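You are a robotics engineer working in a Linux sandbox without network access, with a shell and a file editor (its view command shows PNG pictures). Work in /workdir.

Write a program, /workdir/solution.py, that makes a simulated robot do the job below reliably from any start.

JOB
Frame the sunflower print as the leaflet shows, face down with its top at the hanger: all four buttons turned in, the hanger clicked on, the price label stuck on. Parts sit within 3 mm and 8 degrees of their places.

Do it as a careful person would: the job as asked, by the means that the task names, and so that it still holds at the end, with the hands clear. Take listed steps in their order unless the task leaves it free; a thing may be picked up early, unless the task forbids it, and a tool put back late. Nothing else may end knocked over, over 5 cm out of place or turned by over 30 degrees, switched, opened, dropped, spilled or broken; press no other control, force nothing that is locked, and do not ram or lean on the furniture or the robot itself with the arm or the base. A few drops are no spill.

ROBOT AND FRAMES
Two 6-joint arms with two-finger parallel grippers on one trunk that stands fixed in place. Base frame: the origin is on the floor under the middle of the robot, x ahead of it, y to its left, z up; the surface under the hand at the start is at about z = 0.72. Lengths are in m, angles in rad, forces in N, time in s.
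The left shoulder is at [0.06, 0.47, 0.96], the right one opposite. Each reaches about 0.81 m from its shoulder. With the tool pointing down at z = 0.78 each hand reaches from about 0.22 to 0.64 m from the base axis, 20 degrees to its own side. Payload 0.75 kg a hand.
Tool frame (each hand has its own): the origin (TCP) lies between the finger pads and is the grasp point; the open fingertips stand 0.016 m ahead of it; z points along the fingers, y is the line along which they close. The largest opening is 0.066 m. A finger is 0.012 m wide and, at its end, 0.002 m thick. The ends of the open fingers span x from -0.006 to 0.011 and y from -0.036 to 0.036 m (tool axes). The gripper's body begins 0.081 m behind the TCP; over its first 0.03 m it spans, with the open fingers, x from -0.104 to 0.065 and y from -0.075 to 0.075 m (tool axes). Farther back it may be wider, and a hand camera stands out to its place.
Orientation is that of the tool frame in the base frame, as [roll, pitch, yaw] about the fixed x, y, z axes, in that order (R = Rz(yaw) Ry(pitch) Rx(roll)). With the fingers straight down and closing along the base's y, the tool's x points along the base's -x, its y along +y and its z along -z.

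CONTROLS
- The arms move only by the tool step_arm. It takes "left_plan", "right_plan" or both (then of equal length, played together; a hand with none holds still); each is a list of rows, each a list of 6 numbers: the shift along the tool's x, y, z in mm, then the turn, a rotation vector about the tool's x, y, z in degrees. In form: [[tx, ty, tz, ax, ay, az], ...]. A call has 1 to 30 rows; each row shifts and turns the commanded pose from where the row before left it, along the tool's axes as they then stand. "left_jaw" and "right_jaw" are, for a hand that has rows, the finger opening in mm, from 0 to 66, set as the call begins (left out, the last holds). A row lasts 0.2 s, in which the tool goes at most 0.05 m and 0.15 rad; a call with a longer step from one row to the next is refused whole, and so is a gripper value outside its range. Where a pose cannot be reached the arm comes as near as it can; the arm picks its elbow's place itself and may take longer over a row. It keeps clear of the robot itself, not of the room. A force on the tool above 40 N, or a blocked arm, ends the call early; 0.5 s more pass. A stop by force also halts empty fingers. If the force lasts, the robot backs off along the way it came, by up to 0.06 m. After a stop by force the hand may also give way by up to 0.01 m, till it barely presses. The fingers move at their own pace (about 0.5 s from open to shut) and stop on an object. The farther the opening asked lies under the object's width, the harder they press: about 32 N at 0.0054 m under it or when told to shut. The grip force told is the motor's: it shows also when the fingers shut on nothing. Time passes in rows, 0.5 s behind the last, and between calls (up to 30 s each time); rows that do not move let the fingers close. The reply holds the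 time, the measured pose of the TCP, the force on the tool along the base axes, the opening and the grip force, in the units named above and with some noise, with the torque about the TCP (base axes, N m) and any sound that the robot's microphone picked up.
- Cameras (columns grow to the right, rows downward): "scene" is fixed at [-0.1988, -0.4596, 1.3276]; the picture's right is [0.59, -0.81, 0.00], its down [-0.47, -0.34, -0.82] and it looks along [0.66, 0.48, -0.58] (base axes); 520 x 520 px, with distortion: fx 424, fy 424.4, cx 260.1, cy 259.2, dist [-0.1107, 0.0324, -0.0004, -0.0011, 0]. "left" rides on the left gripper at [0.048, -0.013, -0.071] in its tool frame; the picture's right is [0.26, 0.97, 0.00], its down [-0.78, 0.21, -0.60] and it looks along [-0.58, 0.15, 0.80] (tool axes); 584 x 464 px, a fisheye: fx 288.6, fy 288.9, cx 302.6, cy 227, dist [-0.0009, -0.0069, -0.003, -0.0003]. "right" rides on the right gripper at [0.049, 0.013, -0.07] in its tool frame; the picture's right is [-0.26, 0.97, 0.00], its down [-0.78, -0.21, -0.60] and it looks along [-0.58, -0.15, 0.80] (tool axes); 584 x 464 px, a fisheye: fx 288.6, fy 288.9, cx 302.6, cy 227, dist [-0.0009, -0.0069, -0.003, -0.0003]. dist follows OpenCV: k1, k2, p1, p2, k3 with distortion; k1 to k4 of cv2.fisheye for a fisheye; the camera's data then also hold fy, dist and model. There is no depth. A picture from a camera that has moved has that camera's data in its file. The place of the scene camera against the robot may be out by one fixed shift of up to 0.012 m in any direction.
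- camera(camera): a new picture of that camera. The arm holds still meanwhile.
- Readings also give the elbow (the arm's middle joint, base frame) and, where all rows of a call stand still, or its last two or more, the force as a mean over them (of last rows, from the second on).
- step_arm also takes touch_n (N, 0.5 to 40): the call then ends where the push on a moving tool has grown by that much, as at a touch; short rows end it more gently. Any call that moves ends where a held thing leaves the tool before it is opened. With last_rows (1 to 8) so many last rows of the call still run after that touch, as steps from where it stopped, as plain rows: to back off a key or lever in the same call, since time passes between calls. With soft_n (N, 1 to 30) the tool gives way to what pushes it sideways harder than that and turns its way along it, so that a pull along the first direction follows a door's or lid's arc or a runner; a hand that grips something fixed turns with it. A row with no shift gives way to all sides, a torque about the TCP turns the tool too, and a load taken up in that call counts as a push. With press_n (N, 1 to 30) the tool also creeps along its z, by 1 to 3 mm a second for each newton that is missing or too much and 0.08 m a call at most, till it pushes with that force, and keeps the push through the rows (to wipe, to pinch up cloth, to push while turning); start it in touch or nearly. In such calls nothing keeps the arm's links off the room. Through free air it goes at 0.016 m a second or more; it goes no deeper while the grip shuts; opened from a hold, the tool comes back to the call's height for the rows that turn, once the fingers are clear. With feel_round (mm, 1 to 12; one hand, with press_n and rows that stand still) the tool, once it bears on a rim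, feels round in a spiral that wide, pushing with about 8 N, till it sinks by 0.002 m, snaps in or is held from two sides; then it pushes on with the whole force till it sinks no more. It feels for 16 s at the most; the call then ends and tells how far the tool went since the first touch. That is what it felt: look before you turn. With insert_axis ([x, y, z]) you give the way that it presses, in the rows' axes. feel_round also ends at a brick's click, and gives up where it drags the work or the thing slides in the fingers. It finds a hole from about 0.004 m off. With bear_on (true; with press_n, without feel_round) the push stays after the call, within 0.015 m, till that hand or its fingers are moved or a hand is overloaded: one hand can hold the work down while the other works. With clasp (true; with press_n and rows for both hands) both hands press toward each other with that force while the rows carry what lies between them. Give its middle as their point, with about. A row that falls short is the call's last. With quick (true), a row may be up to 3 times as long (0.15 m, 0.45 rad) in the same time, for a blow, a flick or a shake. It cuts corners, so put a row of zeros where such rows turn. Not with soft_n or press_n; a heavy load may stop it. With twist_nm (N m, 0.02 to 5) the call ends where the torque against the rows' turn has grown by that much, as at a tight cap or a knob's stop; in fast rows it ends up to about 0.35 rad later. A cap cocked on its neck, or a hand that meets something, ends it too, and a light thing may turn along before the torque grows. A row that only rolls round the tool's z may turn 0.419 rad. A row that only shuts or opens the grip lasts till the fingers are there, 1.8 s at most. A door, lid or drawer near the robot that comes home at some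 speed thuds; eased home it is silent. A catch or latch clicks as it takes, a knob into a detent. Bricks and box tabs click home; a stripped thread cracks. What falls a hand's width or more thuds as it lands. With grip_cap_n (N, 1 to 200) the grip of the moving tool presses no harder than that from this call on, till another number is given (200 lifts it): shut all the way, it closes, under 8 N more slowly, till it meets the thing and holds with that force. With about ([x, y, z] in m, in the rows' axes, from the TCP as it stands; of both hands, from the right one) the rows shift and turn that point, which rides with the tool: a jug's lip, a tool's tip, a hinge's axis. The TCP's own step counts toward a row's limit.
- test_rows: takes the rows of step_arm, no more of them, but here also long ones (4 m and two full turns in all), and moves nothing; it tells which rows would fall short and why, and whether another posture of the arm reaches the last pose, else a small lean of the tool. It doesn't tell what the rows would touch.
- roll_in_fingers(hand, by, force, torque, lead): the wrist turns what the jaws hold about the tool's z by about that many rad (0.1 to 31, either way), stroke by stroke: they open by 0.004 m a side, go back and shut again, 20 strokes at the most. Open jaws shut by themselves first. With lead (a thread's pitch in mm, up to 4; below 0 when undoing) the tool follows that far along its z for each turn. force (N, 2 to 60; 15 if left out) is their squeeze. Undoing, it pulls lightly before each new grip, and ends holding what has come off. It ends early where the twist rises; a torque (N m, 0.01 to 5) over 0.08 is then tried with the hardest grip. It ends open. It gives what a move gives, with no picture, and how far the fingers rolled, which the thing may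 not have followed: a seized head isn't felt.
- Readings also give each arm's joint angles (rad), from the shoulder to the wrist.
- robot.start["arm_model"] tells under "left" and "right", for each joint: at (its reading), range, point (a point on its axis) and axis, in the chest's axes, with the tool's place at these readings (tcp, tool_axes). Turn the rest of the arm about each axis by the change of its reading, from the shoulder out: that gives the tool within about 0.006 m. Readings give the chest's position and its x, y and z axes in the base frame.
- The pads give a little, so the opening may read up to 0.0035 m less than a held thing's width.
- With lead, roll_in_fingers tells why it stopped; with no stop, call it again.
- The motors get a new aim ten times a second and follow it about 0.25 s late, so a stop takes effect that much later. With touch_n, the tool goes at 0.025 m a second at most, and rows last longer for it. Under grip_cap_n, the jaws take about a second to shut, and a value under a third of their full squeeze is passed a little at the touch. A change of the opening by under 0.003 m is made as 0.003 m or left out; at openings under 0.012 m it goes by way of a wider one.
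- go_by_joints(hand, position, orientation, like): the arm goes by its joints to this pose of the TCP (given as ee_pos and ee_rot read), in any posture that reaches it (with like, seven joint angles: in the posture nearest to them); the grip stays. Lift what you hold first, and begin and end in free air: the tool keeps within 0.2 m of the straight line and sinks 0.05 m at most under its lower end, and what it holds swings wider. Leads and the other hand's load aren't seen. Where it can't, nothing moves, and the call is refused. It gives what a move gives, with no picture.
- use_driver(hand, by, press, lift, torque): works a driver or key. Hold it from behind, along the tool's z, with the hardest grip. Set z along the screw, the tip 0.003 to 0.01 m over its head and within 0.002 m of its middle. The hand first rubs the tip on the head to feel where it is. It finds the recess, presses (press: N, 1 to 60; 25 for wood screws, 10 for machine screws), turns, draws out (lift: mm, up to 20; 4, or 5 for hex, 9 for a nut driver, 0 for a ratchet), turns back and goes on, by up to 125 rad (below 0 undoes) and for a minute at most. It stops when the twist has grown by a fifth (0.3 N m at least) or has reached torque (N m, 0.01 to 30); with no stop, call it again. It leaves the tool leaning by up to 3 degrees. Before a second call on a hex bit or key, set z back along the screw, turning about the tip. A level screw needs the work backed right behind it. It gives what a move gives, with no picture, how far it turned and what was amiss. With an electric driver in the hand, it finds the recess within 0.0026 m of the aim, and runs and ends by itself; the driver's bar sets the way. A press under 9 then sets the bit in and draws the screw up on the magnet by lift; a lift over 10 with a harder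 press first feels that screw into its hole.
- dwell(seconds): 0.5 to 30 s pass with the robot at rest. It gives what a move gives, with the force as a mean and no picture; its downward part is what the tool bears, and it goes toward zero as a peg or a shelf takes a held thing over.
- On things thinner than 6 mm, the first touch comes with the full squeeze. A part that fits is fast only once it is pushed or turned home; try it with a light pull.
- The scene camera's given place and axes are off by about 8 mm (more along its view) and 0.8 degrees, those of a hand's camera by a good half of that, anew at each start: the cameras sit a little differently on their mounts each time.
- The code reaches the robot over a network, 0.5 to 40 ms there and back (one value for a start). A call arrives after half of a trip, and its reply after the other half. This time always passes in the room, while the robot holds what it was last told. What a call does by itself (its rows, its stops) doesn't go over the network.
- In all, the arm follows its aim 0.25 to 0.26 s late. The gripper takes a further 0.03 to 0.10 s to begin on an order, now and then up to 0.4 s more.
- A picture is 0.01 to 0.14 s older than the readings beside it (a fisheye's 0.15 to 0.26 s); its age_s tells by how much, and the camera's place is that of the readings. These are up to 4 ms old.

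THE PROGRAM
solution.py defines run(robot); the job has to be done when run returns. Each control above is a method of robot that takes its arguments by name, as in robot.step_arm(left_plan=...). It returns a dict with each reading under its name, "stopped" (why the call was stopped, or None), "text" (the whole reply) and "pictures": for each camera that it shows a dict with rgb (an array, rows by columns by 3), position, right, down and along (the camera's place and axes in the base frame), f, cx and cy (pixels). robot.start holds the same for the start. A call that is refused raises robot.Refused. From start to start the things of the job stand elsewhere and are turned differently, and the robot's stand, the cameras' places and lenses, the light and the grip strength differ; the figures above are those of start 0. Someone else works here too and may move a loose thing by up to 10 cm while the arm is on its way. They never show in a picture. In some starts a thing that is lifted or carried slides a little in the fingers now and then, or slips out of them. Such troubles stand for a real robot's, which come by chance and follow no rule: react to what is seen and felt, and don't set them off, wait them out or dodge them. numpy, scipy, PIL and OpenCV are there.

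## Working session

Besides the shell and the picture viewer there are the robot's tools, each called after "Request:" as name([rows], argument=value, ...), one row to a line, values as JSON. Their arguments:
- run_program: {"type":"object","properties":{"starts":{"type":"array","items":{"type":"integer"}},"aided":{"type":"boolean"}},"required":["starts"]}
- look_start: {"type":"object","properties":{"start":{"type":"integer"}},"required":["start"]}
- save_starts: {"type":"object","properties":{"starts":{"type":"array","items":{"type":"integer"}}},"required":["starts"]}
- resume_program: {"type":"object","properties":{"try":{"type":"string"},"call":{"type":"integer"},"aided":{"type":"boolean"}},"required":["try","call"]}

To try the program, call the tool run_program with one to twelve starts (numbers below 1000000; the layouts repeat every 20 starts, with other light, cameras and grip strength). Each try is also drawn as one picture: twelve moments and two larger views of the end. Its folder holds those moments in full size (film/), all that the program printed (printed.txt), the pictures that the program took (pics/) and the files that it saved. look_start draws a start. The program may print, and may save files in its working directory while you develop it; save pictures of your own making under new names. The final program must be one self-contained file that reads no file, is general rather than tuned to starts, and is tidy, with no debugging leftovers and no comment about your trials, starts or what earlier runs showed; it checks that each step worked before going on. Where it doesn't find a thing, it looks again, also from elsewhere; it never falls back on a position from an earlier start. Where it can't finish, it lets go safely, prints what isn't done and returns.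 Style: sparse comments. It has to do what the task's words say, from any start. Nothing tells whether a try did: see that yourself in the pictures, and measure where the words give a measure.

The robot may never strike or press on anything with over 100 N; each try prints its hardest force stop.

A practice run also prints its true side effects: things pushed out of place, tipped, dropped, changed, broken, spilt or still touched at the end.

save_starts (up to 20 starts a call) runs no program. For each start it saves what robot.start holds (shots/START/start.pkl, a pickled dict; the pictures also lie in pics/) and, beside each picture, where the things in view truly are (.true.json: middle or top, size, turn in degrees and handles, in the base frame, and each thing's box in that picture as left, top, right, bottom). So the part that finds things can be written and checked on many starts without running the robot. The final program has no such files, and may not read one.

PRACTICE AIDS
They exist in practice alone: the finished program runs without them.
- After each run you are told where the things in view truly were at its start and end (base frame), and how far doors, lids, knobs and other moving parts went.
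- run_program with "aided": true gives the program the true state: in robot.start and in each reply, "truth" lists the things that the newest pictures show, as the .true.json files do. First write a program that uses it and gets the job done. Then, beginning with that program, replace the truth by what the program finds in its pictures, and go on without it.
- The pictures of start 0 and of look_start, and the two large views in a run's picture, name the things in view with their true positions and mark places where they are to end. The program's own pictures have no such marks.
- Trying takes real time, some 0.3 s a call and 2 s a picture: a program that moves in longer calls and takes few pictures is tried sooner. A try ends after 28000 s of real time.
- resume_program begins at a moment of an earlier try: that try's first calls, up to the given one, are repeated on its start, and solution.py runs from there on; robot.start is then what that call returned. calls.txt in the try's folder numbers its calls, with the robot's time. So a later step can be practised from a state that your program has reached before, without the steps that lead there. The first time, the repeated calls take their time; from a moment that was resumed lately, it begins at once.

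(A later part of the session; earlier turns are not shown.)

```bash
cd /workdir && cat src/h_hanger.py src/i_label.py src/z_run.py; cat dev/full.py; cat n.sh; cat kl.py; cat dev/dbg.py
```

```text
# ---------------------------------------------------------------- the hanger

SEAT = shift(0, -91.6 * MM, 16.2 * MM) @ turn(Z * np.pi)
LYING = [5 * MM, 3 * MM, 5 * MM, 0.02, 0.3, 0.02]
GRIPPED = [0.7 * MM, 1.5 * MM, 1.5 * MM, 0.03, 0.02, 0.02]
ALL_ROUND = np.arange(0, 360, 10) * DEG


def pinch(lean, half, y, z):
    """The hand's pose on the hanger, closing along its plate and leaning from its z toward its y."""
    return facing(-heading(np.pi / 2, (90 - lean) * DEG), X * half, MM * np.array([0, y, z])) @ shift(*-TIP)


SLANTED = pinch(48, -1, 1, 8.6)


def spot_hanger(hanger, view, centre, radius):
    score, T = search(hanger, [view], centre, radius, ALL_ROUND, 1.5 * MM)
    fits = []
    for half in (0, np.pi):
        hanger.pose = T @ about(-5 * MM * Y, Z * half) @ hanger.ON_SIDE
        fits.append((fit(hanger, [view], LYING, (10, 6, 4, 3, 2, 1.5)), hanger.pose))
    share, T = max(fits, key=lambda option: option[0])
    hanger.pose = flat(*T[:2, 3], yaw_of(T), T[2, 3] - 5 * MM) @ hanger.ON_SIDE
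    note('hanger', score, [round(float(f[0]), 2) for f in fits], apply(hanger.pose, 2.5 * MM * Z), yaw_of(hanger.pose) / DEG)
    keep(view, [hanger])
    tr('picture hanger')
    hanger.known = score > 0.4 and share > 0.55
    return hanger.known


def glints(frame, view):
    """Places on the table with a patch of brass colour, the largest first."""
    xs, ys = np.arange(0.18, 0.65, 2 * MM), np.arange(-0.3, 0.5, 2 * MM)
    plane = np.stack(np.broadcast_arrays(xs[:, None], ys, TABLE + 5 * MM), -1)
    tint = sample(brass(view.colours()) * view.free, view.project(plane))
    tint *= length(plane - view.pose[:3, 3]) < 0.42
    tint *= outside(block(-76, 76, -101, 101, -50, 50), apply(inv(frame.pose), plane)) > 4 * MM
    mass = cv2.GaussianBlur(tint.astype(np.float32), (0, 0), 4)
    peaks = (mass == cv2.dilate(mass, np.ones((21, 21)))) & (mass > 0.06)
    note('glints', (plane[peaks][:, :2] / MM).round().tolist(), mass[peaks].round(2))
    keep(view, [])
    return plane[peaks][np.argsort(-mass[peaks])][:3]


def find_hanger(job, arm):
    hanger = job.hanger
    hanger.known = False
    for spot in ((0.34, 0.22), (0.34, 0.35), (0.45, 0.2), (0.3, 0.05)):
        arm.travel(arm.vantage(np.r_[spot, TABLE] + corners(160, 220, 0), np.pi, 65 * DEG, 0.24), OPEN)
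        for place in glints(job.frame, arm.look()):
            arm.travel(arm.vantage(place + corners(50, 50, 0), np.pi, 65 * DEG, 0.15), OPEN)
            if spot_hanger(hanger, arm.look(), place, 0.03):
                return
    raise Trouble('the hanger was not found')


def pinch_ease(job, arm, T, hold, jaw):
    """How comfortably the hanger is reached where it lies; the fingers may come close to what is around it."""
    down = shift(z=TABLE + 5 * MM - T[2, 3]) @ T @ hold
    return arm.ease([shift(z=0.03) @ down, down], [job.hanger], jaw, margin=-4 * MM)


def take_hanger(job, arm, hold, jaw):
    hanger = job.hanger
    arm.travel(arm.joints(shift(z=0.03) @ hanger.pose @ hold), OPEN, 0.012)
    if not spot_hanger(hanger, arm.look(), hanger.centre, 0.012):
        raise Trouble('the hanger is no longer where it was')
    goal = hanger.pose @ hold
    for height in (0.012, 0):
        arm.line(shift(z=height) @ goal, 0.005, jaw)
        arm.settle(shift(z=height) @ goal, within=0.7 * MM)
    arm.grip(0)
    note('gap', arm.gap / MM)
    if abs(arm.gap - (jaw - 0.016)) > 3 * MM:
        raise Trouble('the fingers missed the hanger')
    arm.load, arm.source, hanger.known = (hanger, inv(arm.pose) @ hanger.pose), goal, False
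    arm.line(shift(z=0.04) @ goal, 0.008, free=False)


def turn_hanger(job, arm):
    """Lay the hanger where it can be taken at a slant."""
    hanger, options = job.hanger, []
    for x, y, yaw, half in itertools.product((0.39, 0.41), (0.15, 0.17), (-90, -75), (1, -1)):
        goal, hold = flat(x, y + job.frame.centre[1], yaw * DEG) @ hanger.ON_SIDE, pinch(90, half, -2.5, 0.75)
        eases = [pinch_ease(job, arm, T, hold, 0.055) for T in (hanger.pose, goal)]
        options.append((min(*eases, pinch_ease(job, arm, goal, SLANTED, 0.037)), goal, hold))
    goal, hold = best(options, hanger.name)
    take_hanger(job, arm, hold, 0.055)
    down, arm.load = goal @ inv(arm.load[1]), None
    arm.travel(arm.joints(shift(z=0.04) @ down))
    arm.line(shift(z=MM) @ down, 0.006, free=False)
    hanger.stand(goal)
    arm.grip(0.055)
    arm.line(shift(z=0.03) @ down)
    arm.grip(OPEN)
    if not spot_hanger(hanger, arm.look(), hanger.centre, 0.02):
        raise Trouble('the hanger did not come to lie as it should')


def beside_seat(job, arm):
    seat = apply(job.frame.pose @ SEAT, corners(50, 20, 5))
    arm.travel(arm.vantage(seat, yaw_of(job.frame.pose) + 20 * DEG, 35 * DEG, 0.16), OPEN)


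def hanger_height(job, arm):
    """How far the hanger stands above its seat, as both cameras see it."""
    frame, hanger = job.frame, job.hanger
    hanger.pose = frame.pose @ SEAT @ shift(z=1.5 * MM)
    own, other = arm.look(), arm.other.look()
    shares = fit_together([frame, hanger], [SNUG, np.repeat([3 * MM, 0.1], 3)], own, other)
    note('placed', np.round(shares, 2), (change(frame.pose @ SEAT, hanger.pose) / MM).round(1))
    trl('picture hanger')
    keep(own, [frame, hanger])
    keep(other, [frame, hanger])
    if min(shares) < 0.4:
        raise Trouble('the hanger is not on its plate')
    return change(frame.pose @ SEAT, hanger.pose)[2]


def insert_hanger(job, arm):
    """Set the pegs into the holes of the frame's plate and let go."""
    frame, hanger = job.frame, job.hanger

    def hand(height):
        return frame.pose @ SEAT @ shift(z=height * MM) @ inv(arm.load[1])

    def lower(height, tries):
        arm.settle(hand(height), apply(arm.load[1], -6 * MM * Z), tries=tries)

    arm.travel(arm.joints(hand(30)), margin=0.012)
    check_frame(job, arm)
    beside_seat(job, arm.other)
    watch(job, arm, GRIPPED)
    for _ in range(8):
        floor = arm.floor.copy()
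        arm.line(hand(12), 0.004)
        for height in (12, 8):
            lower(height, 10)
            watch(job, arm, GRIPPED)
        for height in (5, 2):
            lower(height, 5)
        watch(job, arm, GRIPPED)
        arm.floor = floor
        note('to seat', (change(frame.pose @ SEAT, hanger.pose) / MM).round(1))
        if change(frame.pose @ SEAT, hanger.pose)[2] < 4.3 * MM:
            break
    else:
        raise Trouble('the pegs did not find their holes')
    arm.load = None
    arm.grip(0.05)
    arm.line(shift(z=0.035) @ arm.pose, 0.006)
    arm.grip(OPEN)
    if hanger_height(job, arm) > 4.3 * MM:
        raise Trouble('the pegs are not in their holes')


def set_hanger(job):
    hanger, arm = job.hanger, job.left
    place_frame(job, HANGING, 0.012, 7 * DEG)
    if not arm.load:
        find_hanger(job, arm)
        if pinch_ease(job, arm, hanger.pose, SLANTED, 0.037) < 0.1:
            turn_hanger(job, arm)
        take_hanger(job, arm, SLANTED, 0.037)
        checkpoint(job, 'hanger_taken')
    insert_hanger(job, arm)


def click_hanger(job):
    dab(job, [apply(SEAT, 11 * MM * Z)], 0.012, range(10, 46, 5)).park()
    trl('picture hanger')
    if not any(arm.snapped for arm in job.arms):
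        raise Trouble('the hanger did not click')


# ---------------------------------------------------------------- the label

SCOOP, LAYING, DROOP = 60 * MM, 45 * DEG, 6 * DEG
DANGLING = [4 * MM, 4 * MM, MM, 0.04, 0.015, 0.1]


def spot_label(job, view, radius):
    label, feeder = job.label, job.feeder
    score, T = search(feeder, [view], feeder.centre, radius, FACING, 3 * MM, 0.5)
    label.pose, label.held = T @ label.ON_FEEDER, False
    share = fit(label, [view], [0.01, 0.01, 0.003, 0.01, 0.01, 0.1], (10, 6, 4, 3, 2))
    note('label', score, share, label.centre, yaw_of(label.pose) / DEG)
    keep(view, [label])
    tr('price label')
    if score < 0.5 or share < 0.7:
        return False
    label.pose = flat(*label.centre[:2], yaw_of(label.pose), label.centre[2])
    feeder.stand(flat(*(label.pose @ inv(label.ON_FEEDER))[:2, 3], yaw_of(label.pose)))
    return True


def find_label(job, arm):
    for side, distance, lost in ((-130, 0.16, False), (-170, 0.24, False), (-100, 0.3, False), (-130, 0.2, True)):
        if lost:
            locate(job.feeder, look_around(arm))
        edge = apply(job.feeder.pose @ Label.ON_FEEDER, corners(60, 85, 0))
        arm.travel(arm.vantage(edge, side * DEG, 65 * DEG, distance), OPEN)
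        if spot_label(job, arm.look(), 0.12):
            return
    raise Trouble('the label was not found')


def scooping(label, slope, bend, back=0.0, gap=SCOOP):
    """The hand with its lower finger against the end of the tab, which is bent up so far."""
    end = apply(label.tab(bend), -label.HEAD) - back * Y
    bite = (7 + 3 * bend / slope) * MM
    return label.pose @ shift(*end) @ turn(-X * slope) @ shift(0, bite, gap / 2) @ facing(Y, -Z) @ shift(*-TIP)


def take_label(job, arm):
    """Scoop the overhanging tab upright with the lower finger, pinch it and peel the label off."""
    label, options = job.label, []
    for slope in np.arange(68, 83, 2) * DEG:
        start = scooping(label, slope, 0, 6 * MM)
        poses = [shift(z=0.03) @ start, start, scooping(label, slope, slope), scooping(label, slope, slope, gap=0)]
        options.append((arm.ease(poses, [job.feeder], SCOOP, margin=-0.02) - slope / 4, slope))
    slope = max(options)[1]
    note('scoop', max(options)[0], slope / DEG)
    arm.travel(arm.joints(shift(z=0.03) @ scooping(label, slope, 0, 6 * MM)), SCOOP, 0.008)
    if not spot_label(job, arm.look(), 0.015):
        raise Trouble('the label is no longer where it was')
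    start, hold = scooping(label, slope, 0, 6 * MM), scooping(label, slope, slope, gap=0)
    arm.line(start, 0.005)
    arm.settle(start, TIP + Y * SCOOP / 2, MM)
    arm.through([scooping(label, slope, 0, back * MM) for back in (4, 2, 0, -1)]
                + [scooping(label, slope, bend, -MM) for bend in np.linspace(0, slope, 14)], free=False)
    for gap in np.linspace(SCOOP, 0, 6)[1:]:
        arm.line(scooping(label, slope, slope, gap=gap), jaw=gap, free=False)
    arm.load, arm.source, label.held = (label, inv(hold) @ label.pose @ label.tab(slope + DROOP)), hold, True
    arm.line(label.pose @ shift(0, 0.025, 0.075) @ inv(label.pose) @ hold, 0.005, free=False)
    note('label gap', arm.gap / MM)
    tr('price label')


def label_miss(job, arm):
    """How far the label lies from its place on the backing: along x and y, and turned."""
    frame, label, fits = job.frame, job.label, []
    view = check_frame(job, arm)
    for x, y in itertools.product((0, -5, 5), repeat=2):
        label.pose = frame.pose @ shift(x * MM, y * MM, frame.floor + 0.3 * MM)
        fits.append((fit(label, [view], [5 * MM, 5 * MM, 0.3 * MM, 0.01, 0.01, 0.1], (12, 8, 5, 3, 2)), label.pose))
    share, label.pose = max(fits, key=lambda option: option[0])
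    miss = change(frame.pose, label.pose)
    note('label miss', share, miss[:2] / MM, miss[5] / DEG)
    keep(view, [frame, label])
    trl()
    if share < 0.6:
        raise Trouble('the label does not lie on the backing')
    return miss[[0, 1, 5]]


def lay_label(job, arm):
    """Set the label's far edge down, roll the rest down behind it and draw the finger out.
    While its tab is still held, a label that lies amiss is peeled up and laid again."""
    frame, label, other, aim = job.frame, job.label, arm.other, np.zeros(3)

    def hand(height, raised=LAYING + DROOP):
        return (frame.pose @ flat(*aim, frame.floor + height * MM) @ about(label.HEAD, -X * raised)
                @ label.tab(LAYING + DROOP - raised) @ inv(arm.load[1]))

    arm.travel(arm.joints(hand(25)))
    above = apply(frame.pose, corners(104, 70, 16, 45))
    other.travel(other.vantage(above, yaw_of(frame.pose) + 130 * DEG, 85 * DEG, 0.16), OPEN)
    watch(job, arm, DANGLING)
    for k, enough in enumerate(np.linspace(1.4, 2.4, 8) * MM):
        way = [hand(height) for height in (10, 8, 6, 4, 2, 0)]
        way += [hand(*step) for step in np.linspace((-2, LAYING + DROOP), (2, 0), 14)]
        arm.line(way[0], 0.004)
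        arm.through(way, free=False)
        miss = label_miss(job, other)
        if (length(miss[:2]) < enough and abs(miss[2]) < 4 * DEG) or k == 7:
            break
        arm.through(way[::-1] + [hand(15), hand(20)], free=False)
        aim -= miss * (0.6 if k else 1)
    arm.load, label.held = None, False
    arm.grip(0.012)
    out = frame.pose @ shift(y=-0.02) @ inv(frame.pose) @ way[-1]
    arm.line(out, 0.003)
    arm.line(shift(z=0.05) @ out)


def set_label(job):
    arm = job.right
    place_frame(job, HANGING)
    if not arm.load:
        arm.other.park()
        find_label(job, arm)
        take_label(job, arm)
        checkpoint(job, 'label_taken')
    lay_label(job, arm)


def press_label(job):
    arm = dab(job, [np.array([0, y * MM, job.frame.floor]) for y in np.linspace(31.25, -31.25, 6)], 0.026, [10])
    overlook(job, arm)
    miss = label_miss(job, arm)
    arm.park()
    if length(miss[:2]) > 3 * MM or abs(miss[2]) > 8 * DEG:
        raise Trouble('the label is stuck on %.0f mm and %.0f degrees off' % (length(miss[:2]) / MM, abs(miss[2]) / DEG))


# ---------------------------------------------------------------- the whole job

def attempt(job, step, *things):
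    """Do a step. If it goes wrong, draw back, look where the frame is now, and do it again."""
    for tries_left in (3, 2, 1, 0):
        try:
            return step(job, *things)
        except Trouble as trouble:
            note('TROUBLE', step.__name__, trouble)
            if not tries_left:
                raise
            print('Trying again, since %s.' % trouble)
        withdraw(job)
        if job.frame.known:
            with suppress(Trouble):
                find_frame(job, job.empty_hands[0])


def look_over(job):
    """Look at the finished frame with each camera, and see to any button that does not show as turned in."""
    frame, hanger, doubtful, hung = job.frame, job.hanger, list(job.buttons), False
    for arm in job.arms:
        view = find_frame(job, arm)
        arm.park()
        hanger.pose = frame.pose @ SEAT
        hung |= fit(hanger, [view], np.repeat([MM, 0.02], 3)) > 0.3
        note('hung', hung, fit(hanger, [view], np.repeat([MM, 0.02], 3)))
        for button in doubtful[:]:
            with suppress(Trouble):
                if button_angle(frame, button, view) > ENOUGH - 2 * DEG:
                    doubtful.remove(button)
    for button in doubtful:
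        turn_button(job, button)
    if not hung:
        raise Trouble('the hanger is not seen on the frame')


def let_go(job):
    """Lower whatever is held until it rests, open the fingers and take the hands aside."""
    for arm in job.arms:
        if arm.load:
            with suppress(Trouble):
                thing, grip = arm.load
                if thing in job.sheets:
                    arm.travel(arm.joints(job.frame.pose @ laying(job.frame, thing, offset=Z * 0.035) @ inv(grip)))
                    arm.line(shift(z=-0.032) @ arm.pose, free=False)
                    let_down(job, arm)
                else:
                    arm.travel(arm.joints(shift(z=0.03) @ arm.source))
                    arm.line(arm.source, free=False)
            arm.load = None
    withdraw(job)


def run(robot):
    job = Job(robot)
    steps = [('finding the parts', survey), ('squaring the frame', place_frame, FILLING, 0.012, 5 * DEG)]
    for sheet in job.sheets:
        laid = 'laying in the ' + sheet.name
        steps += [(laid, bring_sheet, sheet), (laid, seat_sheet, sheet), ('tidying up', put_back, sheet)]
    steps += [('turning in the ' + button.name, turn_button, button) for button in job.buttons]
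    steps += [('clicking on the hanger', step) for step in (set_hanger, click_hanger)]
    steps += [('sticking on the label', step) for step in (set_label, press_label)]
    steps += [('the last check', look_over)]
    for k, (_, step, *things) in enumerate(steps):
        try:
            attempt(job, step, *things)
            checkpoint(job, 'step%d' % k)
        except Trouble as trouble:
            if step is put_back:
                print('Going on, though %s.' % trouble)
                withdraw(job)
                continue
            let_go(job)
            print('Stopped, since %s. Not done: %s.' % (trouble, ', '.join(dict.fromkeys(s[0] for s in steps[k:]))))
            return
    print('The print is framed.')
_run = run
@experiment
def run(robot):
    _run(robot)
    note('END')
#!/bin/bash
# n.sh run pattern width tail
for R in $(ls -d /workdir/runs/$1 /workdir/runs/${1}_start* 2>/dev/null); do echo "== ${R##*/}"; grep -E "$2" $R/notes.txt | sed "s/'centre': //; s/'foot_top_z': //; s/np.float64//g; s/  */ /g" | cut -c1-${3:-190} | tail -${4:-400}; done
from lib import *
import sys
# kl.py run call [call..] : show kept views logged at these calls
run = glob.glob('/workdir/runs/%s' % sys.argv[1])[0]
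K = undump(run + '/kept.pkl'); lines = [l for l in open(run + '/notes.txt').read().split('\n') if l.startswith('[') and not any(w in l for w in ('] STOPPED', '] SHORT', '] SOUND', ']   moved'))]
a = [x for x in sys.argv[2:] if x[0] != '-']; k = float(a[0]); cols = int(a[1]); want = [int(x) for x in a[2:]]
ims, labs = [], []
for i, (v, things, n) in enumerate(K):
    c = int(lines[max(n - 1, 0)][1:].split()[0])
    if c in want:
        fix([v]); things = [t for t in things if hasattr(t, 'edges')]
        ims.append(over(v, things if '-n' not in sys.argv else [], k, crop='-c' in sys.argv and bool(things) and '-n' not in sys.argv)); labs.append('%d:%d' % (i, c))
print(labs); show(ims, cols, labels=labs)


# ---- development only
import pickle, time
np.set_printoptions(precision=4, suppress=True, linewidth=170)
LOGF = []
def note(*a):
    t = ' '.join('%.3f' % x if isinstance(x, (float, np.floating)) else str(x) for x in a)
    LOGF.append(t)
    if ROBOT: ROBOT[0].flush(t)
    else: print(t)
ROBOT = []
class Spy:
    def __init__(s, robot):
        s.r = robot; s.start = robot.start; s.Refused = robot.Refused; s.calls = 0; s.truth = {}; s.last = robot.start; s.t = robot.start.get('time', 0); s.f = open('notes.txt', 'w'); ROBOT[:] = [s]; s.take(robot.start)
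    def flush(s, t): s.f.write('[%d %.0fs] %s\n' % (s.calls, s.t, t)); s.f.flush()
    def take(s, r):
        s.t = r.get('time', s.t)
        for th in r.get('truth') or []:
            n = th['name']
            if n == 'sheet holder':
                near = [k for k, t in s.truth.items() if k.startswith(n) and length(np.subtract(t['centre'], th['centre'])[:2]) < 0.05]
                n = near[0] if near else n + str(len(s.truth))
            old = s.truth.get(n)
            if old and length(np.subtract(old['centre'], th['centre'])) > 0.012 and 'button' not in n: s.flush('  moved %s %s %s -> %s %s tilt %s' % (n, old['centre'], old.get('yaw'), th['centre'], th.get('yaw'), th.get('tilt'))) if hasattr(s, 'f') else 0
            s.truth[n] = th
    def __getattr__(s, n):
        f = getattr(s.r, n)
        def g(*a, **k):
            r = f(*a, **k); s.calls += 1; s.take(r)
            if n != 'camera': s.prev, s.last = s.last, r
            if r.get('stopped'): s.flush('STOPPED ' + str(r['stopped'])[:150])
            if 'out of reach' in r.get('text', '') and n != 'test_rows': s.flush('SHORT ' + r['text'][r['text'].index('out of reach'):][:150])
            for l in r.get('text', '').splitlines():
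                if l.startswith('heard'): s.flush('SOUND ' + l[:100])
            return r
        return g
def tr(*names):
    for n in names:
        t = ROBOT[0].truth.get(n)
        note('  truth', n, t and {k: t[k] for k in ('centre', 'yaw', 'tilt', 'foot_top_z', 'now') if k in t})
class Pk(pickle.Pickler):
    def persistent_id(s, o):
        if isinstance(o, Spy): return 'robot'
        if isinstance(o, (type, type(note))) and globals().get(o.__name__) is o and o.__module__ == Spy.__module__: return 'c:' + o.__name__
    def reducer_override(s, o):
        if globals().get(type(o).__name__) is type(o) and type(o).__module__ == Spy.__module__:
            d = dict(o.__dict__)
            if isinstance(o, View): d['rgb'] = np.clip(d['rgb'].round(), 0, 255).astype(np.uint8) if d['arm'] is None else d['rgb'].astype(np.float16)
            import copyreg
            return copyreg._reconstructor, (type(o), object, None), d
        return NotImplemented
class Upk(pickle.Unpickler):
    def persistent_load(s, p): return (ROBOT[0] if ROBOT else None) if p == 'robot' else globals()[p[2:]]
def dump(o, name):
    with open(name + '.pkl', 'wb') as f: Pk(f).dump(o)
    if ROBOT: note('dumped', name)
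def undump(path):
    return Upk(open(path, 'rb')).load()
def fix(views):
    for v in views: v.rgb = v.rgb.astype(np.float32)
    return views
LAGS = []
_play = Arm.play
def play(self, aims, jaw=None):
    q0 = self.q; r = _play(self, aims, jaw)
    LAGS.append((self.side, q0, np.array(aims), self.q, ROBOT[0].last.get(self.side + '_ft_force') if ROBOT else 0)); return r
Arm.play = play
import copy
KEPT = []
def keep(view, things):
    v = copy.copy(view); v.arm = None
    KEPT.append((v, [copy.copy(t) for t in things], len(LOGF)))
    for t in KEPT[-1][1]:
        if hasattr(t, 'filled'): t.filled = list(t.filled)
def checkpoint(job, name):
    dump((job, ROBOT[0].calls, ROBOT[0].truth), name)
def restore(path):
    job, ROBOT[0].calls, ROBOT[0].truth = undump(path); return job
def experiment(body):
    def run(robot):
        robot = Spy(robot)
        try: body(robot)
        except Exception as e:
            note('CRASH', type(e).__name__, e, [(f.name, f.lineno) for f in traceback.extract_tb(e.__traceback__)][2:])
        finally: dump(KEPT, 'kept'); dump(LAGS, 'lags')
    return run
def trh(sheet):
    hs = [t for n, t in ROBOT[0].truth.items() if n.startswith('sheet holder')]
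    if not hs: return
    t = min(hs, key=lambda t: length(np.array(t['centre'])[:2] - sheet.holder.pose[:2, 3]))
    note('  holder', t['centre'], t['yaw'], t['tilt'])
def trl(name='price label'):
    if name not in ROBOT[0].truth: return
    h, f = ROBOT[0].truth[name], ROBOT[0].truth['picture frame']
    note('  true in frame', name, (apply(inv(flat(*f['centre'][:2], f['yaw'] * DEG)), h['centre']) / MM).round(1), h['yaw'] - f['yaw'], h['tilt'], h['foot_top_z'], f['centre'], f['yaw'])
def extra(r): return [l for l in r['text'].split('\n') if l[:4] not in ('left', 'righ', 'ches', 'time', 'stop')]
_settle = Arm.settle
def settle(self, goal, point=TIP, *a, **k):
    _settle(self, goal, point, *a, **k); note('settle', length(apply(goal, point) - apply(self.pose, point)) / MM)
Arm.settle = settle
import traceback
```

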